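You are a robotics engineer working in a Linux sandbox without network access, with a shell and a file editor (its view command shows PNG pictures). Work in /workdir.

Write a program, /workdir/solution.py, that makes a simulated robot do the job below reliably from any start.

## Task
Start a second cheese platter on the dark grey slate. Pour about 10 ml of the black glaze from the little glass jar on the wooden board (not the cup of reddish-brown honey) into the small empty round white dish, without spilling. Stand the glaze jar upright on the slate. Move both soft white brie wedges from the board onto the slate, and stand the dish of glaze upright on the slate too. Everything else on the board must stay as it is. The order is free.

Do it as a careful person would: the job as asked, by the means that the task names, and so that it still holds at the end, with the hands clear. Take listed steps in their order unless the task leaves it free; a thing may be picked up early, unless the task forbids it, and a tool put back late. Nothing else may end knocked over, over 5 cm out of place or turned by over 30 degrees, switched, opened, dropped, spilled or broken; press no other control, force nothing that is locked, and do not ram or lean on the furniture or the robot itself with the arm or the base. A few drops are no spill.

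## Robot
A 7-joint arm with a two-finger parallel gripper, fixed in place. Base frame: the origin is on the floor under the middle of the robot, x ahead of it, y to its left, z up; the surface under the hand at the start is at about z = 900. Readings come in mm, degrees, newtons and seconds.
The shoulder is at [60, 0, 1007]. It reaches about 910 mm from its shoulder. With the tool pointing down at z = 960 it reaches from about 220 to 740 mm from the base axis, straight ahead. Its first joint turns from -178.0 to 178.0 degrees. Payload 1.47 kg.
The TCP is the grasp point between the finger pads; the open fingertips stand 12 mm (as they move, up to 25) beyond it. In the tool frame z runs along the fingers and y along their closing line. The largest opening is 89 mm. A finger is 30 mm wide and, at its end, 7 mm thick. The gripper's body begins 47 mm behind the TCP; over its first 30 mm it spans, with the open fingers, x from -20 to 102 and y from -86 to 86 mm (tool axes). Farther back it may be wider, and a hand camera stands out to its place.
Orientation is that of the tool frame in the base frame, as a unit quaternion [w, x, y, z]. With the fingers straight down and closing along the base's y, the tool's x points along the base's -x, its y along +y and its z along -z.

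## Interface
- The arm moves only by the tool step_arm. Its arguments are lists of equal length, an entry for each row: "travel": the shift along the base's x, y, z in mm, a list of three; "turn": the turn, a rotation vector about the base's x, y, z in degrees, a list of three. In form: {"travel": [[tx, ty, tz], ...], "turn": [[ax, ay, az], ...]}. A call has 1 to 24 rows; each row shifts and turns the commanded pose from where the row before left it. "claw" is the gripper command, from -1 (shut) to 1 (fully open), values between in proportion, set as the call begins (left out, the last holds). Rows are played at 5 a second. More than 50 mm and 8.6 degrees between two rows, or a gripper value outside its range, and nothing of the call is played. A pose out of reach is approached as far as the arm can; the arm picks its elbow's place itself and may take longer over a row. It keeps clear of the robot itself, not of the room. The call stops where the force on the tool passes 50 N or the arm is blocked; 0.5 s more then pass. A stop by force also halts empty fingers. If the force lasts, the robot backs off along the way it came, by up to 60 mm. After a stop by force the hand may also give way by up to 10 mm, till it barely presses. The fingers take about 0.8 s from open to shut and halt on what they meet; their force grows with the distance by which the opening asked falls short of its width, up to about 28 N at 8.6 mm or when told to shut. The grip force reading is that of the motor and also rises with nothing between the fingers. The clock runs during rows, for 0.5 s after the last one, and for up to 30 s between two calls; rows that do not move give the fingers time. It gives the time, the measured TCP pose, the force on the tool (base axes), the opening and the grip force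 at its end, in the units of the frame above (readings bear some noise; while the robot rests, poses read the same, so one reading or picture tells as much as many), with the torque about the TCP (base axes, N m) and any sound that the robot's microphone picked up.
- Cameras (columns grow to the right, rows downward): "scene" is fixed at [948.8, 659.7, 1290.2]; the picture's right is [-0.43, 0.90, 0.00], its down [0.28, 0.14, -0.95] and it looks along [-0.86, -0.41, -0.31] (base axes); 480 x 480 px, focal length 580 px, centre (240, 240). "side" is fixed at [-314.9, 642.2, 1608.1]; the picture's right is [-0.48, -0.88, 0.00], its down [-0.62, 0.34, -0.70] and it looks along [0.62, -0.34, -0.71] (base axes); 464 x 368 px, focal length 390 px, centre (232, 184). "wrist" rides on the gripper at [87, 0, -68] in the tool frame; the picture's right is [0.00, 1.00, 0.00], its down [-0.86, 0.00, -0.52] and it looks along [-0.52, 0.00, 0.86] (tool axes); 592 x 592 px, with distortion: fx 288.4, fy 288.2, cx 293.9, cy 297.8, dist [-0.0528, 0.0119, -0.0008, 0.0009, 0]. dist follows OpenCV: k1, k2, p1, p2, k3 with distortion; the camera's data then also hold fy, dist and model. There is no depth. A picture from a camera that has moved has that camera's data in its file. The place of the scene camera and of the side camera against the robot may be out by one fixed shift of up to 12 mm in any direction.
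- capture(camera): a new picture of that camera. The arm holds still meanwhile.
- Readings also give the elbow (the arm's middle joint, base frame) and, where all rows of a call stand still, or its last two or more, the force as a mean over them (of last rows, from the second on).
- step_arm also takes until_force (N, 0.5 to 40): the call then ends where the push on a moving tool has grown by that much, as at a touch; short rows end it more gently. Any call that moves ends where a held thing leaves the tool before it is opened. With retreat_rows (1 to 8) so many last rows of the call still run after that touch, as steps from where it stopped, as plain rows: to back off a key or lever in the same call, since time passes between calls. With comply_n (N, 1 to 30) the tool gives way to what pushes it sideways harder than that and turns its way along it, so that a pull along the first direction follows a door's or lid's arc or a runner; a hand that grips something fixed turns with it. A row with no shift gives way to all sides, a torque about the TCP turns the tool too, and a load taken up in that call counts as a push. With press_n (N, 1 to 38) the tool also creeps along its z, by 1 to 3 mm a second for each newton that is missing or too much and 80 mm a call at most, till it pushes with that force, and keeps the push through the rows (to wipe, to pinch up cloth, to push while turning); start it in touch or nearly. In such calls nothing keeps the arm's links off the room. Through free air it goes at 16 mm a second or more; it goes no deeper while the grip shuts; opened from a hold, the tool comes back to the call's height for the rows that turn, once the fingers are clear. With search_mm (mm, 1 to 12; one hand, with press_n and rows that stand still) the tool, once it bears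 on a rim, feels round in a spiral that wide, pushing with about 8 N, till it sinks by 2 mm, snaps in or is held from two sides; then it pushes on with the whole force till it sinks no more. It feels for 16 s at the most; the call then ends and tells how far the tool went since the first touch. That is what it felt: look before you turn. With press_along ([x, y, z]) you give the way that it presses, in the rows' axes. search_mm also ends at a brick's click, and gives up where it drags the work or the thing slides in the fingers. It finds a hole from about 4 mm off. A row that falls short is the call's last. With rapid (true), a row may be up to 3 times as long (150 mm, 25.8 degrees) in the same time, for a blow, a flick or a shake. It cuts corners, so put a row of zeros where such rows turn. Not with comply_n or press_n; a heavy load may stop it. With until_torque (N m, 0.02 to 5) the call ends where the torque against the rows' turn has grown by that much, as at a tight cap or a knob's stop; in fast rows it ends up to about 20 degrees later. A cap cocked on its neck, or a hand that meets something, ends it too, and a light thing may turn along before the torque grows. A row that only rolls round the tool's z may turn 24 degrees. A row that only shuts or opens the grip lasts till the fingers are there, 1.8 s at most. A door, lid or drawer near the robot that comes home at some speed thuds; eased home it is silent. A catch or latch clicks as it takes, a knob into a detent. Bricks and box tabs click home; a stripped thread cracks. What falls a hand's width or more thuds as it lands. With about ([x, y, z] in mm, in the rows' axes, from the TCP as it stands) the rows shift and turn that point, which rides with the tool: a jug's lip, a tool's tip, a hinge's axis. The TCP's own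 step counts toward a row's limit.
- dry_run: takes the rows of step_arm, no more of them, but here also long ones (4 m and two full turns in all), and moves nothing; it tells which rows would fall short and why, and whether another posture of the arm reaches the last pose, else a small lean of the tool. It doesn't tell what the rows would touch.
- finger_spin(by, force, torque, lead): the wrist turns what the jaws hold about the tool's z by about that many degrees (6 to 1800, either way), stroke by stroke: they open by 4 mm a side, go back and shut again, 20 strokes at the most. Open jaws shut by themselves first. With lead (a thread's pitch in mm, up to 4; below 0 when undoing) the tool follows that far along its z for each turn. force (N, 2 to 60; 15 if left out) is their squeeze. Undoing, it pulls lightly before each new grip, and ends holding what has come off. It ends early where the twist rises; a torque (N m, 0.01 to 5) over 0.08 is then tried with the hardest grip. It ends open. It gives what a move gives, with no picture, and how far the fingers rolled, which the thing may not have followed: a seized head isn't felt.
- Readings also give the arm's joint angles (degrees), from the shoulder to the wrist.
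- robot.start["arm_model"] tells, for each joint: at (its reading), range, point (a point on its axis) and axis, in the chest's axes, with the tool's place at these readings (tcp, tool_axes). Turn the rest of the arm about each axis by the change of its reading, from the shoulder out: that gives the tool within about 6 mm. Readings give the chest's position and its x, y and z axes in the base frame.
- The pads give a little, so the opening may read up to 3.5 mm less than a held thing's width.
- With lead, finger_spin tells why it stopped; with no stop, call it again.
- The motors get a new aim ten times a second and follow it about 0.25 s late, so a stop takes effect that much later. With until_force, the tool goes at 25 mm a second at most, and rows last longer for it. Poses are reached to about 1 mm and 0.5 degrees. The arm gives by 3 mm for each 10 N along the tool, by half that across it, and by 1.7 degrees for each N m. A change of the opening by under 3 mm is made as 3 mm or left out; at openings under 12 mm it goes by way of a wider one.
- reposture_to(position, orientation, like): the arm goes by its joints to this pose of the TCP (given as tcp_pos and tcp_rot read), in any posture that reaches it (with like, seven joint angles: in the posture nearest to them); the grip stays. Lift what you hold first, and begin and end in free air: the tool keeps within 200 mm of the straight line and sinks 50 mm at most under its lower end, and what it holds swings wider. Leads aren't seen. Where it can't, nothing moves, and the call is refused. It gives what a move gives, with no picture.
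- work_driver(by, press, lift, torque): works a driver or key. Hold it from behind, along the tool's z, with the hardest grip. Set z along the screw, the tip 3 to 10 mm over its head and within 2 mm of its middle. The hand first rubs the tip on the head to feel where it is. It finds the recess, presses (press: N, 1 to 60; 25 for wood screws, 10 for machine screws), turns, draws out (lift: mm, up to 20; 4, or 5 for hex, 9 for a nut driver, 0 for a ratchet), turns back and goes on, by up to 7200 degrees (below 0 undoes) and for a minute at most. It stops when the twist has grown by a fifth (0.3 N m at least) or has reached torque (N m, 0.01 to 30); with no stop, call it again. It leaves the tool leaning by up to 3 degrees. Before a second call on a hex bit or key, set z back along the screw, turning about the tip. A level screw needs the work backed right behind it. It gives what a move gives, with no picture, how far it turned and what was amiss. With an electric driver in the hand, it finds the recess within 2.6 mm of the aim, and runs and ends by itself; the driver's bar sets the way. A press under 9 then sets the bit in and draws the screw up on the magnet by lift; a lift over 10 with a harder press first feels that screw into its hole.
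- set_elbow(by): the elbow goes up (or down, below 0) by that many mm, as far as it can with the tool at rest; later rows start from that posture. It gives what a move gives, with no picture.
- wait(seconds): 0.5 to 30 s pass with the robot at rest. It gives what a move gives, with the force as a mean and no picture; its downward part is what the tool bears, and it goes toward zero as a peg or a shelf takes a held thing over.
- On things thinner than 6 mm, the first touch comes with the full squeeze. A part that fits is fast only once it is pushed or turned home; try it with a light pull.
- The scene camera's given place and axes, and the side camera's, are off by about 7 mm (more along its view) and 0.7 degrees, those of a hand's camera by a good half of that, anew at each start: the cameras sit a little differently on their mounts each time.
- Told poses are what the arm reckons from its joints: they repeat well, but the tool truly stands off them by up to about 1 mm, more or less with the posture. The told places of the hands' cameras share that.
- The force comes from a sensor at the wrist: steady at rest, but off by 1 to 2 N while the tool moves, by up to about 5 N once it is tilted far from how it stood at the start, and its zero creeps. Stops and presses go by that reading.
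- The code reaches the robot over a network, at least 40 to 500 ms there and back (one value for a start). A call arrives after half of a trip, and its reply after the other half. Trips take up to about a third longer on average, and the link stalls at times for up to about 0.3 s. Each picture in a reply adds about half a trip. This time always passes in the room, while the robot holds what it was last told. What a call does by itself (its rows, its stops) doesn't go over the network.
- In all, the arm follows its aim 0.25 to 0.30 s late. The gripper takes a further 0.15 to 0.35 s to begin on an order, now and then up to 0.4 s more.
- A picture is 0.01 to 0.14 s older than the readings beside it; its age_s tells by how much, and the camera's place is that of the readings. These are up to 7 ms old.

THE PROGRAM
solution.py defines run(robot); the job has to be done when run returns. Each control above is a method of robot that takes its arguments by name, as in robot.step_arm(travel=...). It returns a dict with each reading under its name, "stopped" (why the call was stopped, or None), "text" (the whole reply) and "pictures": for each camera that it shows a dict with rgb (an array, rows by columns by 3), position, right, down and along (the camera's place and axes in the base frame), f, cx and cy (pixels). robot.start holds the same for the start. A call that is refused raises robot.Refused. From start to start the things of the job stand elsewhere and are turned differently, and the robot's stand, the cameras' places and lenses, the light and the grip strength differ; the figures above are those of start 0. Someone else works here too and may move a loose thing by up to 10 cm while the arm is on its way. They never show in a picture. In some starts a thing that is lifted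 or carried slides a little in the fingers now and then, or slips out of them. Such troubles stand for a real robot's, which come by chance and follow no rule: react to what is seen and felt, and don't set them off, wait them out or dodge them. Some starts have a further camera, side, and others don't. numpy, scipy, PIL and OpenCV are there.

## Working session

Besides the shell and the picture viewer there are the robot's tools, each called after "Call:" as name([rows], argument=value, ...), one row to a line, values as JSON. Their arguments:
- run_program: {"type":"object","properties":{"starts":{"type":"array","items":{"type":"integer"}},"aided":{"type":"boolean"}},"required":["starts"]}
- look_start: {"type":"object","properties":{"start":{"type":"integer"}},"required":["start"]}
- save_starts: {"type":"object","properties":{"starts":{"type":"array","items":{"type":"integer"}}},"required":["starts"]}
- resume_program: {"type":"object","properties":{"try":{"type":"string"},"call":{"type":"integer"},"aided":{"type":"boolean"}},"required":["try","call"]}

Start 0 reads:
t: 0.0
tcp_pos: [340.9, 193.6, 1254.7]
tcp_rot: [0.0, 0.0, 1.0, 0.0]
ft_force: [0.0, 0.0, 0.0]
wrist_torque: [0.0, 0.0, 0.0]
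gripper_width: 88.9
grasp_force: 0.1
joint angles: [56.4, -15.8, -15.8, 83.4, -4.6, 111.8, -140.5]
elbow: [55.1, -33.9, 1303.1]
chest position: [0.2, -0.2, 1007.1]
chest axes: [[1.0, 0.0004, 0.0], [-0.0004, 1.0, 0.0], [0.0, 0.0, 1.0]]
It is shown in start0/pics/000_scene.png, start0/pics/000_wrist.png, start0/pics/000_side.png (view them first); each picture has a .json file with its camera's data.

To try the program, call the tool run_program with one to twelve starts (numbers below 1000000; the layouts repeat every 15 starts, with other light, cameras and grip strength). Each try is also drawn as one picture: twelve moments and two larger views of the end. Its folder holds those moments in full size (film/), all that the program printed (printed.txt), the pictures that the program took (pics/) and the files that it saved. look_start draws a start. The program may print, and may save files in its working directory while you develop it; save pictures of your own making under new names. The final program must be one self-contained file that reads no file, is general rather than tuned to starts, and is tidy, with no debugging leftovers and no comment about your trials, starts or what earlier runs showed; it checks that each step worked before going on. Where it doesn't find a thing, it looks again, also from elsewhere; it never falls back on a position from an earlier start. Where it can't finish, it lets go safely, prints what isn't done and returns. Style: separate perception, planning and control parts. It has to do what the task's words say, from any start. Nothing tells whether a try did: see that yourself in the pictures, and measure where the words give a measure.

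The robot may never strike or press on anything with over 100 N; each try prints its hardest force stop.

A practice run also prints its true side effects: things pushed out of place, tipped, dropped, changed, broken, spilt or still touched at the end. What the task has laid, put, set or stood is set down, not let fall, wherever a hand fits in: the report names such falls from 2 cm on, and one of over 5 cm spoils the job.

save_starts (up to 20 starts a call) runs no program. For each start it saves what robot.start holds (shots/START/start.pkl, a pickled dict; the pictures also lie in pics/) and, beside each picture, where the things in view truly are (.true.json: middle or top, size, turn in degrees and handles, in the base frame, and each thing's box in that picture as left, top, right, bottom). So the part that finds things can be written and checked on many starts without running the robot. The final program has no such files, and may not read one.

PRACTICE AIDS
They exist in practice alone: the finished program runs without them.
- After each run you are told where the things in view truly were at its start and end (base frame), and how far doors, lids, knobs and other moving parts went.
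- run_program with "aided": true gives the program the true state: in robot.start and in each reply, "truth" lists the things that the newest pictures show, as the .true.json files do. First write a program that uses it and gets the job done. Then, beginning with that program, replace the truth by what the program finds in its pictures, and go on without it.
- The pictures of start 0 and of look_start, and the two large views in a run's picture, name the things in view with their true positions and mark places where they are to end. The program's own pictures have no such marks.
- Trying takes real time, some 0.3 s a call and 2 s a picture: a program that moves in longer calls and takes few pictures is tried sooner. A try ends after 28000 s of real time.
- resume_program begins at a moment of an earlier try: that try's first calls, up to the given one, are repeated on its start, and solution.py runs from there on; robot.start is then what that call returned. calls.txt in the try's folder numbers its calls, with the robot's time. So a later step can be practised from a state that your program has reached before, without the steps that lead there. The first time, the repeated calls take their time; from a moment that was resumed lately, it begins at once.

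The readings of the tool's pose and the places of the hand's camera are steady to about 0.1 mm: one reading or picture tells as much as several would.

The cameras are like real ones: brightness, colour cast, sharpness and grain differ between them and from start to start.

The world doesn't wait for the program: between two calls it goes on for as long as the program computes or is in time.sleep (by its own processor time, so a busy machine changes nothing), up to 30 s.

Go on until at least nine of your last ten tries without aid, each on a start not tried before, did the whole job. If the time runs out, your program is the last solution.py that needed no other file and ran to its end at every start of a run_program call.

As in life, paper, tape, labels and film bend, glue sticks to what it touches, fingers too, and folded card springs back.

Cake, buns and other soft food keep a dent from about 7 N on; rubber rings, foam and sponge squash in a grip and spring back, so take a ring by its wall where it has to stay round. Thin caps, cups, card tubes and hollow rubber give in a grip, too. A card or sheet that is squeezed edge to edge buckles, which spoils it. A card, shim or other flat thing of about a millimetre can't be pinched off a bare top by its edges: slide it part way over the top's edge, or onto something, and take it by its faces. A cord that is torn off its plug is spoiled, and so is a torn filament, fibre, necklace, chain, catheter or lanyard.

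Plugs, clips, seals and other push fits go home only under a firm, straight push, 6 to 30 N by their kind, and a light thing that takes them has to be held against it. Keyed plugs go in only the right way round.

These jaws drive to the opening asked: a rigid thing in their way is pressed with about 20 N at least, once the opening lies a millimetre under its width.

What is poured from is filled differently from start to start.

```bash
cd /workdir; ls -laR . | head -50; cat start0/pics/*.json; nproc; free -g; python3 -c "import cv2, numpy, scipy; print(cv2.__version__, numpy.__version__, scipy.__version__)"; pip list 2>/dev/null
```

```text
.:
total 16
drwxr-xr-x  4 agent agent 4096 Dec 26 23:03 .
drwxr-xr-x 22 root  root  4096 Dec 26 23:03 ..
drwxr-xr-x  2 agent agent 4096 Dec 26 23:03 pics
drwxr-xr-x  3 agent agent 4096 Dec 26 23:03 start0

./pics:
total 8
drwxr-xr-x 2 agent agent 4096 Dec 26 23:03 .
drwxr-xr-x 4 agent agent 4096 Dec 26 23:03 ..

./start0:
total 12
drwxr-xr-x 3 agent agent 4096 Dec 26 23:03 .
drwxr-xr-x 4 agent agent 4096 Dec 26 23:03 ..
drwxr-xr-x 2 agent agent 4096 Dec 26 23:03 pics

./start0/pics:
total 1044
drwxr-xr-x 2 agent agent   4096 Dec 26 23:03 .
drwxr-xr-x 3 agent agent   4096 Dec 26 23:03 ..
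-rw-r--r-- 1 agent agent    192 Jan  1  1970 000_scene.json
-rw-r--r-- 1 agent agent 288436 Jan  1  1970 000_scene.png
-rw-r--r-- 1 agent agent    194 Jan  1  1970 000_side.json
-rw-r--r-- 1 agent agent 259371 Jan  1  1970 000_side.png
-rw-r--r-- 1 agent agent    273 Jan  1  1970 000_wrist.json
-rw-r--r-- 1 agent agent 492046 Jan  1  1970 000_wrist.png
{"position": [948.8, 659.7, 1290.2], "right": [-0.4337, 0.9011, 0.0], "down": [0.2813, 0.1354, -0.95], "along": [-0.856, -0.412, -0.3122], "f": 579.5, "cx": 240.0, "cy": 240.0, "age_s": 0.044}{"position": [-314.9, 642.2, 1608.1], "right": [-0.4801, -0.8772, 0.0], "down": [-0.623, 0.341, -0.704], "along": [0.6176, -0.338, -0.7102], "f": 389.6, "cx": 232.0, "cy": 184.0, "age_s": 0.035}{"position": [253.3, 194.0, 1321.9], "right": [-0.0024, 1.0, -0.0006], "down": [0.8561, 0.0023, 0.5168], "along": [0.5168, 0.0008, -0.8561], "f": 288.4, "cx": 293.9, "cy": 297.8, "fy": 288.2, "dist": [-0.0528, 0.0119, -0.0008, 0.0009, 0], "model": "radial", "age_s": 0.032}2
               total        used        free      shared  buff/cache   available
Mem:               3           0           3           0           0           3
Swap:              0           0           0
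4.12.0 2.3.5 1.16.1
```

View /workdir/start0/pics/000_scene.png

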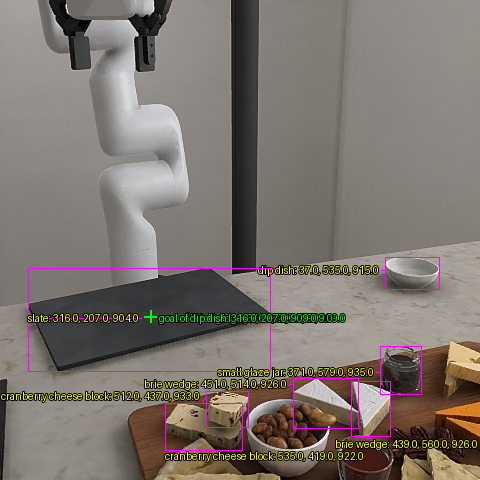

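View /workdir/start0/pics/000_wrist.png

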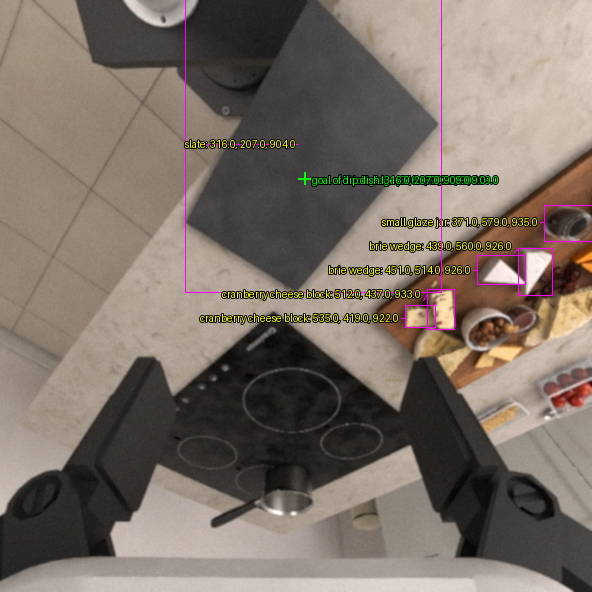

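View /workdir/start0/pics/000_side.png

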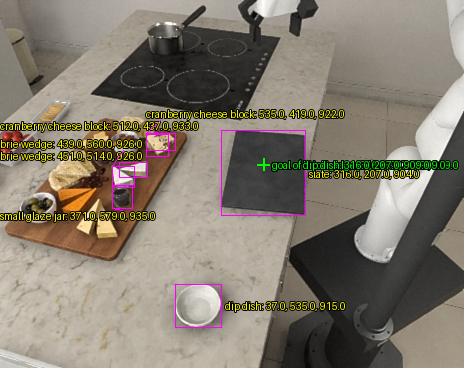

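Call:
save_starts(starts=[0,1,2,3,4,5,6,7,8,9,10,11,12,13,14])

```text
shots/0: start.pkl, pics/000_scene.true.json, pics/000_wrist.true.json, pics/000_side.true.json
shots/1: start.pkl, pics/000_scene.true.json, pics/000_wrist.true.json, pics/000_side.true.json
shots/2: start.pkl, pics/000_scene.true.json, pics/000_wrist.true.json, pics/000_side.true.json
shots/3: start.pkl, pics/000_scene.true.json, pics/000_wrist.true.json, pics/000_side.true.json
shots/4: start.pkl, pics/000_scene.true.json, pics/000_wrist.true.json, pics/000_side.true.json
shots/5: start.pkl, pics/000_scene.true.json, pics/000_wrist.true.json, pics/000_side.true.json
shots/6: start.pkl, pics/000_scene.true.json, pics/000_wrist.true.json, pics/000_side.true.json
shots/7: start.pkl, pics/000_scene.true.json, pics/000_wrist.true.json, pics/000_side.true.json
shots/8: start.pkl, pics/000_scene.true.json, pics/000_wrist.true.json, pics/000_side.true.json
shots/9: start.pkl, pics/000_scene.true.json, pics/000_wrist.true.json, pics/000_side.true.json
shots/10: start.pkl, pics/000_scene.true.json, pics/000_wrist.true.json, pics/000_side.true.json
shots/11: start.pkl, pics/000_scene.true.json, pics/000_wrist.true.json, pics/000_side.true.json
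shots/12: start.pkl, pics/000_scene.true.json, pics/000_wrist.true.json, pics/000_side.true.json
shots/13: start.pkl, pics/000_scene.true.json, pics/000_wrist.true.json, pics/000_side.true.json
shots/14: start.pkl, pics/000_scene.true.json, pics/000_wrist.true.json, pics/000_side.true.json
```

```bash
cd /workdir; ls -R shots/0; cat shots/0/pics/000_scene.true.json; echo; cat shots/0/pics/000_wrist.true.json; echo; python3 -c "
import pickle
s=pickle.load(open('shots/0/start.pkl','rb'))
for k,v in s.items():
    if k=='pictures':
        for c,p in v.items(): print(c,{a:(b if a!='rgb' else b.shape) for a,b in p.items()})
    else: print(k,':',v)
"
```

```text
shots/0:
pics
start.pkl

shots/0/pics:
000_scene.json
000_scene.png
000_scene.true.json
000_side.json
000_side.png
000_side.true.json
000_wrist.json
000_wrist.png
000_wrist.true.json
{"time_s": 0.0, "things": [{"name": "small glaze jar", "centre": [371.0, 579.0, 935.0], "size": [43.0, 42.0, 39.0], "yaw": -45.0, "tilt": 0, "foot_top_z": [916.0, 955.0], "box": [380, 346, 421, 394]}, {"name": "dip dish", "centre": [37.0, 535.0, 915.0], "size": [85.0, 83.0, 30.0], "yaw": -28.0, "tilt": 0, "foot_top_z": [900.0, 930.0], "box": [385, 257, 439, 289]}, {"name": "slate", "top": [316.0, 207.0, 909.0], "size": [276.0, 180.0], "yaw": 144.0}, {"name": "brie wedge", "centre": [451.0, 514.0, 926.0], "corners": [[464.0, 553.0, 926.0], [464.0, 553.0, 926.0], [426.0, 499.0, 927.0], [460.0, 486.0, 925.0]], "top_z": 935.0, "box": [293, 378, 358, 428]}, {"name": "brie wedge", "centre": [439.0, 560.0, 926.0], "corners": [[479.0, 568.0, 930.0], [418.0, 576.0, 925.0], [415.0, 536.0, 926.0], [480.0, 563.0, 921.0]], "top_z": 935.0, "box": [351, 381, 390, 436]}, {"name": "slate", "centre": [316.0, 207.0, 904.0], "size": [300.0, 200.0, 9.0],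 "yaw": 144.0, "tilt": 0, "foot_top_z": [900.0, 909.0], "box": [28, 268, 270, 371]}, {"name": "cranberry cheese block", "centre": [512.0, 437.0, 933.0], "size": [53.0, 69.0, 14.0], "yaw": -47.0, "tilt": 21, "foot_top_z": [912.0, 955.0], "box": [206, 391, 248, 427]}, {"name": "cranberry cheese block", "centre": [535.0, 419.0, 922.0], "size": [70.0, 72.0, 12.0], "yaw": -45.0, "tilt": 0, "foot_top_z": [916.0, 928.0], "box": [165, 403, 242, 450]}]}
{"time_s": 0.0, "things": [{"name": "small glaze jar", "centre": [371.0, 579.0, 935.0], "size": [43.0, 42.0, 39.0], "yaw": -45.0, "tilt": 0, "foot_top_z": [916.0, 955.0], "box": [544, 205, 595, 241]}, {"name": "dip dish", "centre": [37.0, 535.0, 915.0], "size": [85.0, 83.0, 30.0], "yaw": -28.0, "tilt": 0, "foot_top_z": [900.0, 930.0]}, {"name": "slate", "top": [316.0, 207.0, 909.0], "size": [276.0, 180.0], "yaw": 144.0}, {"name": "brie wedge", "centre": [451.0, 514.0, 926.0], "corners": [[464.0, 553.0, 926.0], [464.0, 553.0, 926.0], [426.0, 499.0, 927.0], [460.0, 486.0, 925.0]], "top_z": 935.0, "box": [477, 255, 525, 284]}, {"name": "brie wedge", "centre": [439.0, 560.0, 926.0], "corners": [[479.0, 568.0, 930.0], [418.0, 576.0, 925.0], [415.0, 536.0, 926.0], [480.0, 563.0, 921.0]], "top_z": 935.0, "box": [518, 248, 552, 295]}, {"name": "slate", "centre": [316.0, 207.0, 904.0], "size": [300.0, 200.0, 9.0], "yaw": 144.0, "tilt": 0, "foot_top_z": [900.0, 909.0], "box": [185, -4, 441, 292]}, {"name": "cranberry cheese block", "centre": [512.0, 437.0, 933.0], "size": [53.0, 69.0, 14.0], "yaw": -47.0, "tilt": 21, "foot_top_z": [912.0, 955.0], "box": [427, 289, 454, 329]}, {"name": "cranberry cheese block", "centre": [535.0, 419.0, 922.0], "size": [70.0, 72.0, 12.0], "yaw": -45.0, "tilt": 0, "foot_top_z": [916.0, 928.0], "box": [405, 305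, 435, 327]}]}
stopped : None
text : t: 0.0
tcp_pos: [340.9, 193.6, 1254.7]
tcp_rot: [0.0, 0.0, 1.0, 0.0]
ft_force: [0.0, 0.0, 0.0]
wrist_torque: [0.0, 0.0, 0.0]
gripper_width: 88.9
grasp_force: 0.1
joint angles: [56.4, -15.8, -15.8, 83.4, -4.6, 111.8, -140.5]
elbow: [55.1, -33.9, 1303.1]
chest position: [0.2, -0.2, 1007.1]
chest axes: [[1.0, 0.0004, 0.0], [-0.0004, 1.0, 0.0], [0.0, 0.0, 1.0]]
t : 0.0
tcp_pos : [340.9, 193.6, 1254.7]
tcp_rot : [0.0, 0.0, 1.0, 0.0]
ft_force : [0.0, 0.0, 0.0]
wrist_torque : [0.0, 0.0, 0.0]
gripper_width : 88.9
grasp_force : 0.1
joint angles : [56.4, -15.8, -15.8, 83.4, -4.6, 111.8, -140.5]
elbow : [55.1, -33.9, 1303.1]
chest position : [0.2, -0.2, 1007.1]
chest axes : [[1.0, 0.0004, 0.0], [-0.0004, 1.0, 0.0], [0.0, 0.0, 1.0]]
scene {'position': array([ 948.8,  659.7, 1290.2]), 'right': array([-0.4337,  0.9011,  0.    ]), 'down': array([ 0.2813,  0.1354, -0.95  ]), 'along': array([-0.856 , -0.412 , -0.3122]), 'f': 579.5, 'cx': 240.0, 'cy': 240.0, 'age_s': 0.044, 'rgb': (480, 480, 3)}
wrist {'position': array([ 253.3,  194. , 1321.9]), 'right': array([-2.4e-03,  1.0e+00, -6.0e-04]), 'down': array([0.8561, 0.0023, 0.5168]), 'along': array([ 5.168e-01,  8.000e-04, -8.561e-01]), 'f': 288.4, 'cx': 293.9, 'cy': 297.8, 'fy': 288.2, 'dist': array([-0.0528,  0.0119, -0.0008,  0.0009,  0.    ]), 'model': 'radial', 'age_s': 0.032, 'rgb': (592, 592, 3)}
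side {'position': array([-314.9,  642.2, 1608.1]), 'right': array([-0.4801, -0.8772,  0.    ]), 'down': array([-0.623,  0.341, -0.704]), 'along': array([ 0.6176, -0.338 , -0.7102]), 'f': 389.6, 'cx': 232.0, 'cy': 184.0, 'age_s': 0.035, 'rgb': (368, 464, 3)}
arm_model : {'at': [56.38, -15.77, -15.78, 83.36, -4.6, 111.8, -140.54], 'range': [[-175.0, 175.0], [-116.0, 118.0], [-175.0, 175.0], [-3.0, 181.0], [-175.0, 175.0], [-95.0, 178.0], [-175.0, 175.0]], 'point': [[60.0, 0.0, 0.0], [60.0, 0.0, 0.0], [15.9, -66.3, 282.0], [54.7, -33.7, 295.7], [282.0, 145.5, 494.5], [282.0, 145.5, 494.5], [340.7, 193.7, 397.5]], 'axis': [[0.0, 0.0, 1.0], [-0.8327, 0.5537, 0.0], [-0.1505, -0.2263, 0.9624], [-0.6564, 0.7507, 0.0739], [0.7169, 0.5903, 0.371], [-0.6355, 0.7721, -0.0006], [0.0001, -0.0007, -1.0]], 'slides': [False, False, False, False, False, False, False], 'tcp': [340.7, 193.6, 247.7], 'tool_axes': [[-1.0, 0.0, -0.0001], [0.0, 1.0, -0.0007], [0.0001, -0.0007, -1.0]]}
```

```bash
cd /workdir; python3 -c "
import json,pickle
for i in range(15):
    s=pickle.load(open(f'shots/{i}/start.pkl','rb'))
    print(i,s['tcp_pos'],s['tcp_rot'],list(s['pictures']), {c:(p['position'],p['rgb'].shape,p['f']) for c,p in s['pictures'].items()})
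    seen={}
    for c in ['scene','wrist','side']:
        try: t=json.load(open(f'shots/{i}/pics/000_{c}.true.json'))
        except: continue
        for o in (t if isinstance(t,list) else t['things']):
            k=json.dumps({a:b for a,b in o.items() if a!='box'})
            seen.setdefault(k,[]).append(c)
    for k in sorted(seen): print('   ',k,seen[k])
"
```

```text
0 [340.9, 193.6, 1254.7] [0.0, 0.0, 1.0, 0.0] ['scene', 'wrist', 'side'] {'scene': (array([ 948.8,  659.7, 1290.2]), (480, 480, 3), 579.5), 'wrist': (array([ 253.3,  194. , 1321.9]), (592, 592, 3), 288.4), 'side': (array([-314.9,  642.2, 1608.1]), (368, 464, 3), 389.6)}
    {"name": "brie wedge", "centre": [439.0, 560.0, 926.0], "corners": [[479.0, 568.0, 930.0], [418.0, 576.0, 925.0], [415.0, 536.0, 926.0], [480.0, 563.0, 921.0]], "top_z": 935.0} ['scene', 'wrist', 'side']
    {"name": "brie wedge", "centre": [451.0, 514.0, 926.0], "corners": [[464.0, 553.0, 926.0], [464.0, 553.0, 926.0], [426.0, 499.0, 927.0], [460.0, 486.0, 925.0]], "top_z": 935.0} ['scene', 'wrist', 'side']
    {"name": "cranberry cheese block", "centre": [512.0, 437.0, 933.0], "size": [53.0, 69.0, 14.0], "yaw": -47.0, "tilt": 21, "foot_top_z": [912.0, 955.0]} ['scene', 'wrist', 'side']
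    {"name": "cranberry cheese block", "centre": [535.0, 419.0, 922.0], "size": [70.0, 72.0, 12.0], "yaw": -45.0, "tilt": 0, "foot_top_z": [916.0, 928.0]} ['scene', 'wrist', 'side']
    {"name": "dip dish", "centre": [37.0, 535.0, 915.0], "size": [85.0, 83.0, 30.0], "yaw": -28.0, "tilt": 0, "foot_top_z": [900.0, 930.0]} ['scene', 'wrist', 'side']
    {"name": "slate", "centre": [316.0, 207.0, 904.0], "size": [300.0, 200.0, 9.0], "yaw": 144.0, "tilt": 0, "foot_top_z": [900.0, 909.0]} ['scene', 'wrist', 'side']
    {"name": "slate", "top": [316.0, 207.0, 909.0], "size": [276.0, 180.0], "yaw": 144.0} ['scene', 'wrist', 'side']
    {"name": "small glaze jar", "centre": [371.0, 579.0, 935.0], "size": [43.0, 42.0, 39.0], "yaw": -45.0, "tilt": 0, "foot_top_z": [916.0, 955.0]} ['scene', 'wrist', 'side']
1 [13.6, 391.6, 1235.7] [0.0, 0.0, 1.0, 0.001] ['scene', 'wrist', 'side'] {'scene': (array([ 615.4, 1109.8, 1231.3]), (480, 480, 3), 517.9), 'wrist': (array([ -72. ,  391.6, 1303. ]), (592, 592, 3), 288.4), 'side': (array([ 652.5,  -45. , 1649.5]), (368, 464, 3), 395.2)}
    {"name": "brie wedge", "centre": [509.0, 560.0, 926.0], "corners": [[550.0, 568.0, 930.0], [489.0, 576.0, 925.0], [485.0, 536.0, 926.0], [551.0, 563.0, 921.0]], "top_z": 935.0} ['scene', 'wrist', 'side']
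    {"name": "brie wedge", "centre": [521.0, 514.0, 926.0], "corners": [[535.0, 553.0, 926.0], [535.0, 553.0, 926.0], [497.0, 499.0, 927.0], [531.0, 486.0, 925.0]], "top_z": 935.0} ['scene', 'wrist', 'side']
    {"name": "dip dish", "centre": [-10.0, 508.0, 915.0], "size": [85.0, 83.0, 30.0], "yaw": 45.0, "tilt": 0, "foot_top_z": [900.0, 930.0]} ['scene', 'wrist', 'side']
    {"name": "slate", "top": [378.0, 360.0, 909.0], "size": [276.0, 180.0], "yaw": 140.0} ['scene', 'wrist', 'side']
    {"name": "small glaze jar", "centre": [441.0, 579.0, 935.0], "size": [43.0, 42.0, 39.0], "yaw": -45.0, "tilt": 0, "foot_top_z": [916.0, 955.0]} ['scene', 'wrist', 'side']
2 [337.7, 261.8, 1247.0] [0.0, 0.0, 1.0, 0.001] ['scene', 'wrist', 'side'] {'scene': (array([ 912. ,   98.1, 1289.5]), (480, 480, 3), 466.7), 'wrist': (array([ 251.3,  262.3, 1314.4]), (592, 592, 3), 288.4), 'side': (array([-410.3,  528.7, 1645. ]), (368, 464, 3), 432.7)}
    {"name": "almond", "centre": [522.0, 521.0, 959.0], "size": [20.0, 12.0, 9.0], "yaw": 50.0, "tilt": 41, "foot_top_z": [949.0, 970.0]} ['scene', 'wrist', 'side']
    {"name": "almond", "centre": [523.0, 502.0, 950.0], "size": [22.0, 13.0, 9.0], "yaw": -107.0, "tilt": 33, "foot_top_z": [942.0, 959.0]} ['scene', 'wrist', 'side']
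    {"name": "almond", "centre": [536.0, 486.0, 951.0], "size": [19.0, 13.0, 8.0], "yaw": 159.0, "tilt": 4, "foot_top_z": [946.0, 956.0]} ['scene', 'wrist', 'side']
    {"name": "almond", "centre": [539.0, 502.0, 957.0], "size": [18.0, 10.0, 8.0], "yaw": 42.0, "tilt": 13, "foot_top_z": [951.0, 962.0]} ['scene', 'wrist', 'side']
    {"name": "brie wedge", "centre": [439.0, 560.0, 926.0], "corners": [[480.0, 568.0, 930.0], [418.0, 576.0, 925.0], [415.0, 536.0, 926.0], [481.0, 563.0, 921.0]], "top_z": 935.0} ['scene', 'wrist', 'side']
    {"name": "brie wedge", "centre": [451.0, 514.0, 926.0], "corners": [[464.0, 553.0, 926.0], [464.0, 553.0, 926.0], [427.0, 499.0, 927.0], [460.0, 486.0, 925.0]], "top_z": 935.0} ['scene', 'wrist', 'side']
    {"name": "cashew", "centre": [528.0, 504.0, 959.0], "size": [20.0, 11.0, 10.0], "yaw": 46.0, "tilt": 5, "foot_top_z": [954.0, 965.0]} ['scene', 'wrist', 'side']
    {"name": "cranberry cheese block", "centre": [512.0, 437.0, 933.0], "size": [53.0, 69.0, 14.0], "yaw": -47.0, "tilt": 21, "foot_top_z": [912.0, 955.0]} ['scene', 'wrist', 'side']
    {"name": "cranberry cheese block", "centre": [535.0, 419.0, 922.0], "size": [70.0, 72.0, 12.0], "yaw": -45.0, "tilt": 0, "foot_top_z": [916.0, 928.0]} ['scene', 'wrist', 'side']
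    {"name": "dip dish", "centre": [31.0, 658.0, 915.0], "size": [85.0, 83.0, 30.0], "yaw": -131.0, "tilt": 0, "foot_top_z": [900.0, 930.0]} ['scene', 'wrist', 'side']
    {"name": "peanut", "centre": [533.0, 516.0, 962.0], "size": [10.0, 7.0, 8.0], "yaw": 41.0, "tilt": 15, "foot_top_z": [957.0, 967.0]} ['scene', 'wrist', 'side']
    {"name": "peanut", "centre": [545.0, 496.0, 956.0], "size": [13.0, 9.0, 8.0], "yaw": 56.0, "tilt": 13, "foot_top_z": [950.0, 961.0]} ['scene', 'wrist', 'side']
    {"name": "peanut", "centre": [552.0, 487.0, 952.0], "size": [16.0, 10.0, 9.0], "yaw": -33.0, "tilt": 4, "foot_top_z": [947.0, 957.0]} ['scene', 'wrist', 'side']
    {"name": "slate", "centre": [303.0, 272.0, 904.0], "size": [300.0, 200.0, 9.0], "yaw": 61.0, "tilt": 0, "foot_top_z": [900.0, 909.0]} ['scene', 'wrist', 'side']
    {"name": "slate", "top": [303.0, 272.0, 909.0], "size": [276.0, 180.0], "yaw": 61.0} ['scene', 'wrist', 'side']
    {"name": "small glaze jar", "centre": [371.0, 579.0, 935.0], "size": [43.0, 42.0, 39.0], "yaw": -45.0, "tilt": 0, "foot_top_z": [916.0, 955.0]} ['scene', 'wrist', 'side']
3 [379.3, -97.6, 1223.4] [0.0, 0.001, 1.0, 0.0] ['scene', 'wrist', 'side'] {'scene': (array([1348.6,  540.4, 1411.9]), (480, 480, 3), 659.4), 'wrist': (array([ 292.8,  -97. , 1290.6]), (592, 592, 3), 288.4), 'side': (array([ 830.7,  213. , 1696.6]), (368, 464, 3), 420.5)}
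    {"name": "almond", "centre": [671.0, -58.0, 951.0], "size": [17.0, 10.0, 8.0], "yaw": -137.0, "tilt": 84, "foot_top_z": [943.0, 959.0]} ['scene', 'wrist', 'side']
    {"name": "almond", "centre": [673.0, -85.0, 951.0], "size": [19.0, 13.0, 8.0], "yaw": 114.0, "tilt": 4, "foot_top_z": [946.0, 956.0]} ['scene', 'wrist', 'side']
    {"name": "almond", "centre": [675.0, -65.0, 950.0], "size": [22.0, 13.0, 9.0], "yaw": -152.0, "tilt": 33, "foot_top_z": [942.0, 959.0]} ['scene', 'wrist', 'side']
    {"name": "almond", "centre": [686.0, -76.0, 957.0], "size": [18.0, 10.0, 8.0], "yaw": -3.0, "tilt": 13, "foot_top_z": [951.0, 962.0]} ['scene', 'wrist', 'side']
    {"name": "almond", "centre": [687.0, -51.0, 959.0], "size": [20.0, 12.0, 9.0], "yaw": 5.0, "tilt": 41, "foot_top_z": [949.0, 970.0]} ['scene', 'wrist', 'side']
    {"name": "brie wedge", "centre": [632.0, -6.0, 926.0], "corners": [[669.0, 13.0, 926.0], [669.0, 13.0, 926.0], [604.0, 1.0, 927.0], [619.0, -32.0, 925.0]], "top_z": 935.0} ['scene', 'wrist', 'side']
    {"name": "brie wedge", "centre": [656.0, 36.0, 926.0], "corners": [[691.0, 12.0, 930.0], [653.0, 61.0, 925.0], [622.0, 36.0, 926.0], [688.0, 8.0, 921.0]], "top_z": 935.0} ['scene', 'wrist', 'side']
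    {"name": "cashew", "centre": [680.0, -67.0, 959.0], "size": [20.0, 11.0, 10.0], "yaw": 1.0, "tilt": 5, "foot_top_z": [954.0, 965.0]} ['scene', 'wrist', 'side']
    {"name": "cranberry cheese block", "centre": [621.0, -103.0, 933.0], "size": [53.0, 69.0, 14.0], "yaw": -92.0, "tilt": 21, "foot_top_z": [912.0, 955.0]} ['scene', 'wrist', 'side']
    {"name": "cranberry cheese block", "centre": [624.0, -132.0, 922.0], "size": [70.0, 72.0, 12.0], "yaw": -90.0, "tilt": 0, "foot_top_z": [916.0, 928.0]} ['scene', 'wrist', 'side']
    {"name": "dip dish", "centre": [458.0, 305.0, 915.0], "size": [85.0, 83.0, 30.0], "yaw": -179.0, "tilt": 0, "foot_top_z": [900.0, 930.0]} ['scene', 'wrist', 'side']
    {"name": "peanut", "centre": [685.0, -96.0, 952.0], "size": [16.0, 10.0, 9.0], "yaw": -78.0, "tilt": 4, "foot_top_z": [947.0, 957.0]} ['scene', 'wrist', 'side']
    {"name": "peanut", "centre": [686.0, -85.0, 956.0], "size": [13.0, 9.0, 8.0], "yaw": 11.0, "tilt": 13, "foot_top_z": [950.0, 961.0]} ['scene', 'wrist', 'side']
    {"name": "slate", "centre": [351.0, 8.0, 904.0], "size": [300.0, 200.0, 9.0], "yaw": -75.0, "tilt": 0, "foot_top_z": [900.0, 909.0]} ['scene', 'wrist', 'side']
    {"name": "slate", "top": [351.0, 8.0, 909.0], "size": [276.0, 180.0], "yaw": -75.0} ['scene', 'wrist', 'side']
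    {"name": "small glaze jar", "centre": [621.0, 97.0, 935.0], "size": [43.0, 42.0, 39.0], "yaw": -90.0, "tilt": 0, "foot_top_z": [916.0, 955.0]} ['scene', 'wrist', 'side']
4 [71.2, 463.6, 1176.7] [0.0, -0.001, 1.0, 0.001] ['scene', 'wrist', 'side'] {'scene': (array([-549. ,  509.9, 1298.2]), (480, 480, 3), 593.5), 'wrist': (array([ -15.5,  463.8, 1243.9]), (592, 592, 3), 288.4), 'side': (array([ 448.9, 1011.7, 1545.4]), (368, 464, 3), 455.1)}
    {"name": "brie wedge", "centre": [474.0, 525.0, 926.0], "corners": [[515.0, 533.0, 930.0], [453.0, 540.0, 925.0], [450.0, 501.0, 926.0], [516.0, 528.0, 921.0]], "top_z": 935.0} ['scene', 'wrist', 'side']
    {"name": "brie wedge", "centre": [486.0, 479.0, 926.0], "corners": [[499.0, 518.0, 926.0], [499.0, 518.0, 926.0], [462.0, 464.0, 927.0], [496.0, 451.0, 925.0]], "top_z": 935.0} ['scene', 'wrist', 'side']
    {"name": "cured ham slice", "centre": [13.0, 796.0, 904.0], "corners": [[64.0, 778.0, 904.0], [-15.0, 843.0, 904.0], [-37.0, 818.0, 904.0], [34.0, 741.0, 904.0]], "top_z": 904.0, "own_corners": [[64.0, 778.0, 904.0], [-4.0, 840.0, 904.0], [-36.0, 813.0, 904.0], [34.0, 741.0, 904.0]], "lies_open": 1.0} ['scene', 'wrist', 'side']
    {"name": "cured ham slice", "centre": [28.0, 820.0, 905.0], "corners": [[80.0, 804.0, 904.0], [2.0, 870.0, 904.0], [-22.0, 840.0, 906.0], [50.0, 770.0, 905.0]], "top_z": 906.0, "own_corners": [[80.0, 804.0, 904.0], [2.0, 870.0, 904.0], [-21.0, 835.0, 906.0], [47.0, 771.0, 905.0]], "lies_open": 1.0} ['scene', 'wrist', 'side']
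    {"name": "dip dish", "centre": [3.0, 462.0, 915.0], "size": [85.0, 83.0, 30.0], "yaw": -60.0, "tilt": 0, "foot_top_z": [900.0, 930.0]} ['scene', 'wrist', 'side']
    {"name": "emmental wedge", "centre": [356.0, 595.0, 924.0], "size": [81.0, 79.0, 17.0], "yaw": -45.0, "tilt": 0, "foot_top_z": [916.0, 933.0]} ['scene', 'wrist', 'side']
    {"name": "emmental wedge", "centre": [380.0, 622.0, 935.0], "size": [83.0, 35.0, 14.0], "yaw": -44.0, "tilt": 19, "foot_top_z": [914.0, 956.0]} ['scene', 'wrist', 'side']
    {"name": "slate", "top": [419.0, 164.0, 909.0], "size": [276.0, 180.0], "yaw": 170.0} ['scene', 'wrist', 'side']
    {"name": "small glaze jar", "centre": [406.0, 543.0, 935.0], "size": [43.0, 42.0, 39.0], "yaw": -45.0, "tilt": 0, "foot_top_z": [916.0, 955.0]} ['scene', 'wrist', 'side']
5 [35.1, 407.6, 1207.4] [0.0, 0.0, 1.0, 0.0] ['scene', 'wrist', 'side'] {'scene': (array([1078.2,  521.1, 1304.4]), (480, 480, 3), 561.8), 'wrist': (array([ -51.7,  407.1, 1274.8]), (592, 592, 3), 288.4), 'side': (array([ 653.4,  718.1, 1770.4]), (368, 464, 3), 456.3)}
    {"name": "brie wedge", "centre": [474.0, 525.0, 926.0], "corners": [[515.0, 532.0, 930.0], [454.0, 540.0, 925.0], [450.0, 501.0, 926.0], [516.0, 528.0, 921.0]], "top_z": 935.0} ['scene', 'wrist', 'side']
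    {"name": "brie wedge", "centre": [486.0, 478.0, 926.0], "corners": [[500.0, 518.0, 926.0], [500.0, 518.0, 926.0], [462.0, 464.0, 927.0], [496.0, 451.0, 925.0]], "top_z": 935.0} ['scene', 'wrist', 'side']
    {"name": "dip dish", "centre": [35.0, 605.0, 915.0], "size": [85.0, 83.0, 30.0], "yaw": 45.0, "tilt": 0, "foot_top_z": [900.0, 930.0]} ['scene', 'wrist', 'side']
    {"name": "slate", "top": [412.0, 200.0, 909.0], "size": [276.0, 180.0], "yaw": 141.0} ['scene', 'wrist', 'side']
    {"name": "small glaze jar", "centre": [406.0, 543.0, 935.0], "size": [43.0, 42.0, 39.0], "yaw": -45.0, "tilt": 0, "foot_top_z": [916.0, 955.0]} ['scene', 'wrist', 'side']
6 [82.9, 309.5, 1260.4] [0.0, -0.001, 1.0, 0.0] ['scene', 'wrist', 'side'] {'scene': (array([ 948.4,  439.1, 1334.9]), (480, 480, 3), 576.7), 'wrist': (array([  -3.4,  308.6, 1327.6]), (592, 592, 3), 288.4), 'side': (array([-260.9,  524.9, 1663.6]), (368, 464, 3), 464.8)}
    {"name": "brie wedge", "centre": [474.0, 525.0, 926.0], "corners": [[515.0, 533.0, 930.0], [453.0, 540.0, 925.0], [450.0, 501.0, 926.0], [516.0, 528.0, 921.0]], "top_z": 935.0} ['scene', 'wrist', 'side']
    {"name": "brie wedge", "centre": [486.0, 479.0, 926.0], "corners": [[499.0, 518.0, 926.0], [499.0, 518.0, 926.0], [462.0, 464.0, 927.0], [496.0, 451.0, 925.0]], "top_z": 935.0} ['scene', 'wrist', 'side']
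    {"name": "dip dish", "centre": [160.0, 562.0, 915.0], "size": [85.0, 83.0, 30.0], "yaw": -60.0, "tilt": 0, "foot_top_z": [900.0, 930.0]} ['scene', 'wrist', 'side']
    {"name": "slate", "centre": [267.0, 297.0, 904.0], "size": [300.0, 200.0, 9.0], "yaw": -45.0, "tilt": 0, "foot_top_z": [900.0, 909.0]} ['scene', 'wrist', 'side']
    {"name": "slate", "top": [267.0, 297.0, 909.0], "size": [276.0, 180.0], "yaw": -45.0} ['scene', 'wrist', 'side']
    {"name": "small glaze jar", "centre": [406.0, 543.0, 935.0], "size": [43.0, 42.0, 39.0], "yaw": -45.0, "tilt": 0, "foot_top_z": [916.0, 955.0]} ['scene', 'wrist', 'side']
7 [240.7, 359.8, 1181.0] [0.0, 0.0, 1.0, 0.0] ['scene', 'wrist', 'side'] {'scene': (array([ 577.1, -245.5, 1306.1]), (480, 480, 3), 446.6), 'wrist': (array([ 154. ,  359.4, 1248.4]), (592, 592, 3), 288.4), 'side': (array([ 624. ,  930.5, 1565.5]), (368, 464, 3), 406.3)}
    {"name": "almond", "centre": [592.0, 521.0, 959.0], "size": [20.0, 12.0, 9.0], "yaw": 50.0, "tilt": 41, "foot_top_z": [949.0, 970.0]} ['scene', 'wrist', 'side']
    {"name": "almond", "centre": [594.0, 502.0, 950.0], "size": [22.0, 13.0, 9.0], "yaw": -107.0, "tilt": 33, "foot_top_z": [942.0, 959.0]} ['scene', 'wrist', 'side']
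    {"name": "brie wedge", "centre": [509.0, 560.0, 926.0], "corners": [[550.0, 568.0, 930.0], [489.0, 576.0, 925.0], [485.0, 536.0, 926.0], [551.0, 563.0, 921.0]], "top_z": 935.0} ['scene', 'wrist', 'side']
    {"name": "brie wedge", "centre": [521.0, 514.0, 926.0], "corners": [[535.0, 553.0, 926.0], [535.0, 553.0, 926.0], [497.0, 499.0, 927.0], [531.0, 486.0, 925.0]], "top_z": 935.0} ['scene', 'wrist', 'side']
    {"name": "cashew", "centre": [599.0, 504.0, 959.0], "size": [20.0, 11.0, 10.0], "yaw": 46.0, "tilt": 5, "foot_top_z": [954.0, 965.0]} ['scene', 'wrist', 'side']
    {"name": "cranberry cheese block", "centre": [582.0, 437.0, 933.0], "size": [53.0, 69.0, 14.0], "yaw": -47.0, "tilt": 21, "foot_top_z": [912.0, 955.0]} ['scene', 'wrist', 'side']
    {"name": "dip dish", "centre": [30.0, 511.0, 915.0], "size": [85.0, 83.0, 30.0], "yaw": -151.0, "tilt": 0, "foot_top_z": [900.0, 930.0]} ['scene', 'wrist', 'side']
    {"name": "emmental wedge", "centre": [391.0, 630.0, 924.0], "size": [81.0, 79.0, 17.0], "yaw": -45.0, "tilt": 0, "foot_top_z": [916.0, 933.0]} ['scene', 'wrist', 'side']
    {"name": "emmental wedge", "centre": [415.0, 657.0, 935.0], "size": [83.0, 35.0, 14.0], "yaw": -44.0, "tilt": 19, "foot_top_z": [914.0, 956.0]} ['scene', 'wrist', 'side']
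    {"name": "slate", "centre": [247.0, 392.0, 904.0], "size": [300.0, 200.0, 9.0], "yaw": 56.0, "tilt": 0, "foot_top_z": [900.0, 909.0]} ['scene', 'wrist', 'side']
    {"name": "slate", "top": [247.0, 392.0, 909.0], "size": [276.0, 180.0], "yaw": 56.0} ['scene', 'wrist', 'side']
    {"name": "small glaze jar", "centre": [441.0, 579.0, 935.0], "size": [43.0, 42.0, 39.0], "yaw": -45.0, "tilt": 0, "foot_top_z": [916.0, 955.0]} ['scene', 'wrist', 'side']
8 [359.9, -144.9, 1248.3] [0.0, 0.0, 1.0, 0.001] ['scene', 'wrist', 'side'] {'scene': (array([1165.7,  226.6, 1233.3]), (480, 480, 3), 514.7), 'wrist': (array([ 273.4, -145.8, 1315.4]), (592, 592, 3), 288.4), 'side': (array([ 216.4, -554.6, 1498.8]), (368, 464, 3), 390.0)}
    {"name": "almond", "centre": [673.0, -85.0, 951.0], "size": [19.0, 13.0, 8.0], "yaw": 114.0, "tilt": 4, "foot_top_z": [946.0, 956.0]} ['scene', 'wrist', 'side']
    {"name": "almond", "centre": [687.0, -51.0, 959.0], "size": [20.0, 12.0, 9.0], "yaw": 5.0, "tilt": 41, "foot_top_z": [949.0, 970.0]} ['scene', 'wrist', 'side']
    {"name": "almond", "centre": [687.0, -76.0, 957.0], "size": [18.0, 10.0, 8.0], "yaw": -3.0, "tilt": 13, "foot_top_z": [951.0, 962.0]} ['scene', 'wrist', 'side']
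    {"name": "brie wedge", "centre": [632.0, -6.0, 926.0], "corners": [[670.0, 13.0, 926.0], [670.0, 13.0, 926.0], [605.0, 1.0, 927.0], [619.0, -32.0, 925.0]], "top_z": 935.0} ['scene', 'wrist', 'side']
    {"name": "brie wedge", "centre": [657.0, 36.0, 926.0], "corners": [[691.0, 12.0, 930.0], [653.0, 61.0, 925.0], [623.0, 36.0, 926.0], [688.0, 8.0, 921.0]], "top_z": 935.0} ['scene', 'wrist', 'side']
    {"name": "cashew", "centre": [680.0, -67.0, 959.0], "size": [20.0, 11.0, 10.0], "yaw": 1.0, "tilt": 5, "foot_top_z": [954.0, 965.0]} ['scene', 'wrist', 'side']
    {"name": "cranberry cheese block", "centre": [621.0, -103.0, 933.0], "size": [53.0, 69.0, 14.0], "yaw": -92.0, "tilt": 21, "foot_top_z": [912.0, 955.0]} ['scene', 'wrist', 'side']
    {"name": "cranberry cheese block", "centre": [624.0, -132.0, 922.0], "size": [70.0, 72.0, 12.0], "yaw": -90.0, "tilt": 0, "foot_top_z": [916.0, 928.0]} ['scene', 'wrist', 'side']
    {"name": "dip dish", "centre": [413.0, 371.0, 915.0], "size": [85.0, 83.0, 30.0], "yaw": -1.0, "tilt": 0, "foot_top_z": [900.0, 930.0]} ['scene', 'wrist', 'side']
    {"name": "peanut", "centre": [685.0, -96.0, 952.0], "size": [16.0, 10.0, 9.0], "yaw": -78.0, "tilt": 4, "foot_top_z": [947.0, 957.0]} ['scene', 'wrist', 'side']
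    {"name": "peanut", "centre": [692.0, -62.0, 962.0], "size": [10.0, 7.0, 8.0], "yaw": -4.0, "tilt": 15, "foot_top_z": [957.0, 967.0]} ['scene', 'wrist', 'side']
    {"name": "peanut", "centre": [693.0, -92.0, 953.0], "size": [13.0, 7.0, 8.0], "yaw": -48.0, "tilt": 32, "foot_top_z": [946.0, 960.0]} ['scene', 'wrist', 'side']
    {"name": "peanut", "centre": [697.0, -78.0, 960.0], "size": [8.0, 7.0, 7.0], "yaw": -30.0, "tilt": 18, "foot_top_z": [955.0, 965.0]} ['scene', 'wrist', 'side']
    {"name": "slate", "centre": [371.0, -59.0, 904.0], "size": [300.0, 200.0, 9.0], "yaw": 91.0, "tilt": 0, "foot_top_z": [900.0, 909.0]} ['scene', 'wrist', 'side']
    {"name": "slate", "top": [371.0, -59.0, 909.0], "size": [276.0, 180.0], "yaw": 91.0} ['scene', 'wrist', 'side']
    {"name": "small glaze jar", "centre": [622.0, 97.0, 935.0], "size": [43.0, 42.0, 39.0], "yaw": -90.0, "tilt": 0, "foot_top_z": [916.0, 955.0]} ['scene', 'wrist', 'side']
9 [120.1, 372.7, 1245.1] [0.001, -0.001, 1.0, -0.001] ['scene', 'wrist', 'side'] {'scene': (array([ 432. , -437.9, 1226.4]), (480, 480, 3), 580.6), 'wrist': (array([  33.6,  372.2, 1312.4]), (592, 592, 3), 288.4), 'side': (array([ 961.3,   92.3, 1491.9]), (368, 464, 3), 386.3)}
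    {"name": "brie wedge", "centre": [474.0, 525.0, 926.0], "corners": [[515.0, 532.0, 930.0], [454.0, 540.0, 925.0], [450.0, 501.0, 926.0], [516.0, 528.0, 921.0]], "top_z": 935.0} ['scene', 'wrist', 'side']
    {"name": "brie wedge", "centre": [486.0, 478.0, 926.0], "corners": [[500.0, 518.0, 926.0], [500.0, 518.0, 926.0], [462.0, 464.0, 927.0], [496.0, 451.0, 925.0]], "top_z": 935.0} ['scene', 'wrist', 'side']
    {"name": "dip dish", "centre": [250.0, 541.0, 915.0], "size": [85.0, 83.0, 30.0], "yaw": 136.0, "tilt": 0, "foot_top_z": [900.0, 930.0]} ['scene', 'wrist', 'side']
    {"name": "slate", "top": [417.0, 246.0, 909.0], "size": [276.0, 180.0], "yaw": -57.0} ['scene', 'wrist', 'side']
    {"name": "small glaze jar", "centre": [406.0, 543.0, 935.0], "size": [43.0, 42.0, 39.0], "yaw": -45.0, "tilt": 0, "foot_top_z": [916.0, 955.0]} ['scene', 'wrist', 'side']
10 [98.6, 379.0, 1239.3] [0.0, 0.0, 1.0, 0.0] ['scene', 'wrist', 'side'] {'scene': (array([ 778.8, -159. , 1289.6]), (480, 480, 3), 485.8), 'wrist': (array([  11.7,  378.9, 1306.6]), (592, 592, 3), 288.4), 'side': (array([ 456.3, 1028.7, 1591.6]), (368, 464, 3), 446.7)}
    {"name": "brie wedge", "centre": [474.0, 596.0, 926.0], "corners": [[515.0, 603.0, 930.0], [453.0, 611.0, 925.0], [450.0, 572.0, 926.0], [516.0, 599.0, 921.0]], "top_z": 935.0} ['scene', 'wrist', 'side']
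    {"name": "brie wedge", "centre": [486.0, 549.0, 926.0], "corners": [[499.0, 589.0, 926.0], [499.0, 589.0, 926.0], [462.0, 534.0, 927.0], [496.0, 522.0, 925.0]], "top_z": 935.0} ['scene', 'wrist', 'side']
    {"name": "dip dish", "centre": [175.0, 723.0, 915.0], "size": [85.0, 83.0, 30.0], "yaw": -134.0, "tilt": 0, "foot_top_z": [900.0, 930.0]} ['scene', 'wrist', 'side']
    {"name": "slate", "centre": [347.0, 296.0, 904.0], "size": [300.0, 200.0, 9.0], "yaw": 118.0, "tilt": 0, "foot_top_z": [900.0, 909.0]} ['scene', 'wrist', 'side']
    {"name": "slate", "top": [347.0, 296.0, 909.0], "size": [276.0, 180.0], "yaw": 118.0} ['scene', 'wrist', 'side']
    {"name": "small glaze jar", "centre": [406.0, 614.0, 935.0], "size": [43.0, 42.0, 39.0], "yaw": -45.0, "tilt": 0, "foot_top_z": [916.0, 955.0]} ['scene', 'wrist', 'side']
11 [426.4, 235.0, 1226.5] [-0.001, 0.0, 1.0, 0.0] ['scene', 'wrist', 'side'] {'scene': (array([1113.8,   77. , 1360.6]), (480, 480, 3), 581.9), 'wrist': (array([ 341. ,  234.4, 1293.2]), (592, 592, 3), 288.4), 'side': (array([ 580.4,  673.4, 1632.1]), (368, 464, 3), 493.4)}
    {"name": "black olive", "centre": [754.0, 187.0, 944.0], "size": [21.0, 17.0, 17.0], "yaw": 146.0, "tilt": 18, "foot_top_z": [933.0, 956.0]} ['scene', 'wrist', 'side']
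    {"name": "brie wedge", "centre": [632.0, -6.0, 926.0], "corners": [[669.0, 13.0, 926.0], [669.0, 13.0, 926.0], [604.0, 1.0, 927.0], [619.0, -32.0, 925.0]], "top_z": 935.0} ['scene', 'wrist', 'side']
    {"name": "brie wedge", "centre": [656.0, 36.0, 926.0], "corners": [[691.0, 12.0, 930.0], [653.0, 61.0, 925.0], [622.0, 36.0, 926.0], [688.0, 8.0, 921.0]], "top_z": 935.0} ['scene', 'wrist', 'side']
    {"name": "cheddar wedge", "centre": [715.0, 127.0, 924.0], "size": [81.0, 44.0, 16.0], "yaw": -90.0, "tilt": 0, "foot_top_z": [916.0, 932.0]} ['scene', 'wrist', 'side']
    {"name": "dip dish", "centre": [421.0, 340.0, 915.0], "size": [85.0, 83.0, 30.0], "yaw": -134.0, "tilt": 0, "foot_top_z": [900.0, 930.0]} ['scene', 'wrist', 'side']
    {"name": "emmental wedge", "centre": [622.0, 168.0, 924.0], "size": [81.0, 79.0, 17.0], "yaw": -90.0, "tilt": 0, "foot_top_z": [916.0, 933.0]} ['scene', 'wrist', 'side']
    {"name": "emmental wedge", "centre": [658.0, 171.0, 935.0], "size": [83.0, 35.0, 14.0], "yaw": -89.0, "tilt": 19, "foot_top_z": [914.0, 956.0]} ['scene', 'wrist', 'side']
    {"name": "green olive", "centre": [758.0, 172.0, 950.0], "size": [18.0, 15.0, 15.0], "yaw": -22.0, "tilt": 59, "foot_top_z": [937.0, 962.0]} ['scene', 'wrist', 'side']
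    {"name": "green olive", "centre": [759.0, 203.0, 948.0], "size": [20.0, 17.0, 17.0], "yaw": 170.0, "tilt": 12, "foot_top_z": [938.0, 959.0]} ['scene', 'wrist', 'side']
    {"name": "green olive", "centre": [777.0, 197.0, 951.0], "size": [20.0, 16.0, 15.0], "yaw": 154.0, "tilt": 27, "foot_top_z": [939.0, 963.0]} ['scene', 'wrist', 'side']
    {"name": "pecan", "centre": [706.0, 63.0, 920.0], "size": [25.0, 17.0, 8.0], "yaw": 172.0, "tilt": 5, "foot_top_z": [915.0, 925.0]} ['scene', 'wrist', 'side']
    {"name": "pecan", "centre": [716.0, 80.0, 920.0], "size": [26.0, 14.0, 7.0], "yaw": 148.0, "tilt": 5, "foot_top_z": [915.0, 925.0]} ['scene', 'wrist', 'side']
    {"name": "slate", "centre": [405.0, 93.0, 904.0], "size": [300.0, 200.0, 9.0], "yaw": -98.0, "tilt": 0, "foot_top_z": [900.0, 909.0]} ['scene', 'wrist', 'side']
    {"name": "slate", "top": [405.0, 93.0, 909.0], "size": [276.0, 180.0], "yaw": -98.0} ['scene', 'wrist', 'side']
    {"name": "small glaze jar", "centre": [621.0, 97.0, 935.0], "size": [43.0, 42.0, 39.0], "yaw": -90.0, "tilt": 0, "foot_top_z": [916.0, 955.0]} ['scene', 'wrist', 'side']
12 [201.4, 295.4, 1205.7] [0.0, 0.0, 1.0, 0.0] ['scene', 'wrist', 'side'] {'scene': (array([ 628.6, -255.4, 1208.7]), (480, 480, 3), 493.7), 'wrist': (array([ 114.7,  296.2, 1272.7]), (592, 592, 3), 288.4), 'side': (array([ -78.9,  935.7, 1576.5]), (368, 464, 3), 478.7)}
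    {"name": "brie wedge", "centre": [510.0, 560.0, 926.0], "corners": [[550.0, 568.0, 930.0], [489.0, 576.0, 925.0], [486.0, 536.0, 926.0], [551.0, 563.0, 921.0]], "top_z": 935.0} ['scene', 'wrist', 'side']
    {"name": "brie wedge", "centre": [521.0, 514.0, 926.0], "corners": [[535.0, 553.0, 926.0], [535.0, 553.0, 926.0], [497.0, 499.0, 927.0], [531.0, 486.0, 925.0]], "top_z": 935.0} ['scene', 'wrist', 'side']
    {"name": "dip dish", "centre": [128.0, 605.0, 915.0], "size": [85.0, 83.0, 30.0], "yaw": -104.0, "tilt": 0, "foot_top_z": [900.0, 930.0]} ['scene', 'wrist', 'side']
    {"name": "slate", "centre": [317.0, 317.0, 904.0], "size": [300.0, 200.0, 9.0], "yaw": -23.0, "tilt": 0, "foot_top_z": [900.0, 909.0]} ['scene', 'wrist', 'side']
    {"name": "slate", "top": [317.0, 317.0, 909.0], "size": [276.0, 180.0], "yaw": -23.0} ['scene', 'wrist', 'side']
    {"name": "small glaze jar", "centre": [442.0, 579.0, 935.0], "size": [43.0, 42.0, 39.0], "yaw": -45.0, "tilt": 0, "foot_top_z": [916.0, 955.0]} ['scene', 'wrist', 'side']
13 [290.6, 135.9, 1200.1] [0.0, 0.0, 1.0, 0.0] ['scene', 'wrist', 'side'] {'scene': (array([ 633.7,  604.1, 1246.3]), (480, 480, 3), 521.8), 'wrist': (array([ 203.7,  136.4, 1267.4]), (592, 592, 3), 288.4), 'side': (array([ 681.2, -719.6, 1563.5]), (368, 464, 3), 395.1)}
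    {"name": "brie wedge", "centre": [682.0, -56.0, 926.0], "corners": [[719.0, -37.0, 926.0], [719.0, -37.0, 926.0], [654.0, -49.0, 927.0], [669.0, -82.0, 925.0]], "top_z": 935.0} ['scene', 'wrist', 'side']
    {"name": "brie wedge", "centre": [706.0, -15.0, 926.0], "corners": [[741.0, -38.0, 930.0], [703.0, 11.0, 925.0], [672.0, -14.0, 926.0], [738.0, -42.0, 921.0]], "top_z": 935.0} ['scene', 'wrist', 'side']
    {"name": "dip dish", "centre": [534.0, 53.0, 915.0], "size": [85.0, 83.0, 30.0], "yaw": 116.0, "tilt": 0, "foot_top_z": [900.0, 930.0]} ['scene', 'wrist', 'side']
    {"name": "slate", "top": [370.0, -254.0, 909.0], "size": [276.0, 180.0], "yaw": -65.0} ['scene', 'wrist', 'side']
    {"name": "small glaze jar", "centre": [671.0, 47.0, 935.0], "size": [43.0, 42.0, 39.0], "yaw": -90.0, "tilt": 0, "foot_top_z": [916.0, 955.0]} ['scene', 'wrist', 'side']
14 [145.9, 285.2, 1257.5] [0.0, -0.001, 1.0, 0.0] ['scene', 'wrist', 'side'] {'scene': (array([1120.5, -391.4, 1258.8]), (480, 480, 3), 659.4), 'wrist': (array([  59.5,  285.7, 1324.9]), (592, 592, 3), 288.4), 'side': (array([ 787.6,  580.8, 1642.2]), (368, 464, 3), 443.8)}
    {"name": "brie wedge", "centre": [474.0, 525.0, 926.0], "corners": [[515.0, 533.0, 930.0], [453.0, 540.0, 925.0], [450.0, 501.0, 926.0], [516.0, 528.0, 921.0]], "top_z": 935.0} ['scene', 'wrist', 'side']
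    {"name": "brie wedge", "centre": [486.0, 479.0, 926.0], "corners": [[499.0, 518.0, 926.0], [499.0, 518.0, 926.0], [462.0, 464.0, 927.0], [496.0, 451.0, 925.0]], "top_z": 935.0} ['scene', 'wrist', 'side']
    {"name": "dip dish", "centre": [192.0, 655.0, 915.0], "size": [85.0, 83.0, 30.0], "yaw": -8.0, "tilt": 0, "foot_top_z": [900.0, 930.0]} ['scene', 'wrist', 'side']
    {"name": "slate", "centre": [336.0, 193.0, 904.0], "size": [300.0, 200.0, 9.0], "yaw": 132.0, "tilt": 0, "foot_top_z": [900.0, 909.0]} ['scene', 'wrist', 'side']
    {"name": "slate", "top": [336.0, 193.0, 909.0], "size": [276.0, 180.0], "yaw": 132.0} ['scene', 'wrist', 'side']
    {"name": "small glaze jar", "centre": [406.0, 543.0, 935.0], "size": [43.0, 42.0, 39.0], "yaw": -45.0, "tilt": 0, "foot_top_z": [916.0, 955.0]} ['scene', 'wrist', 'side']
```

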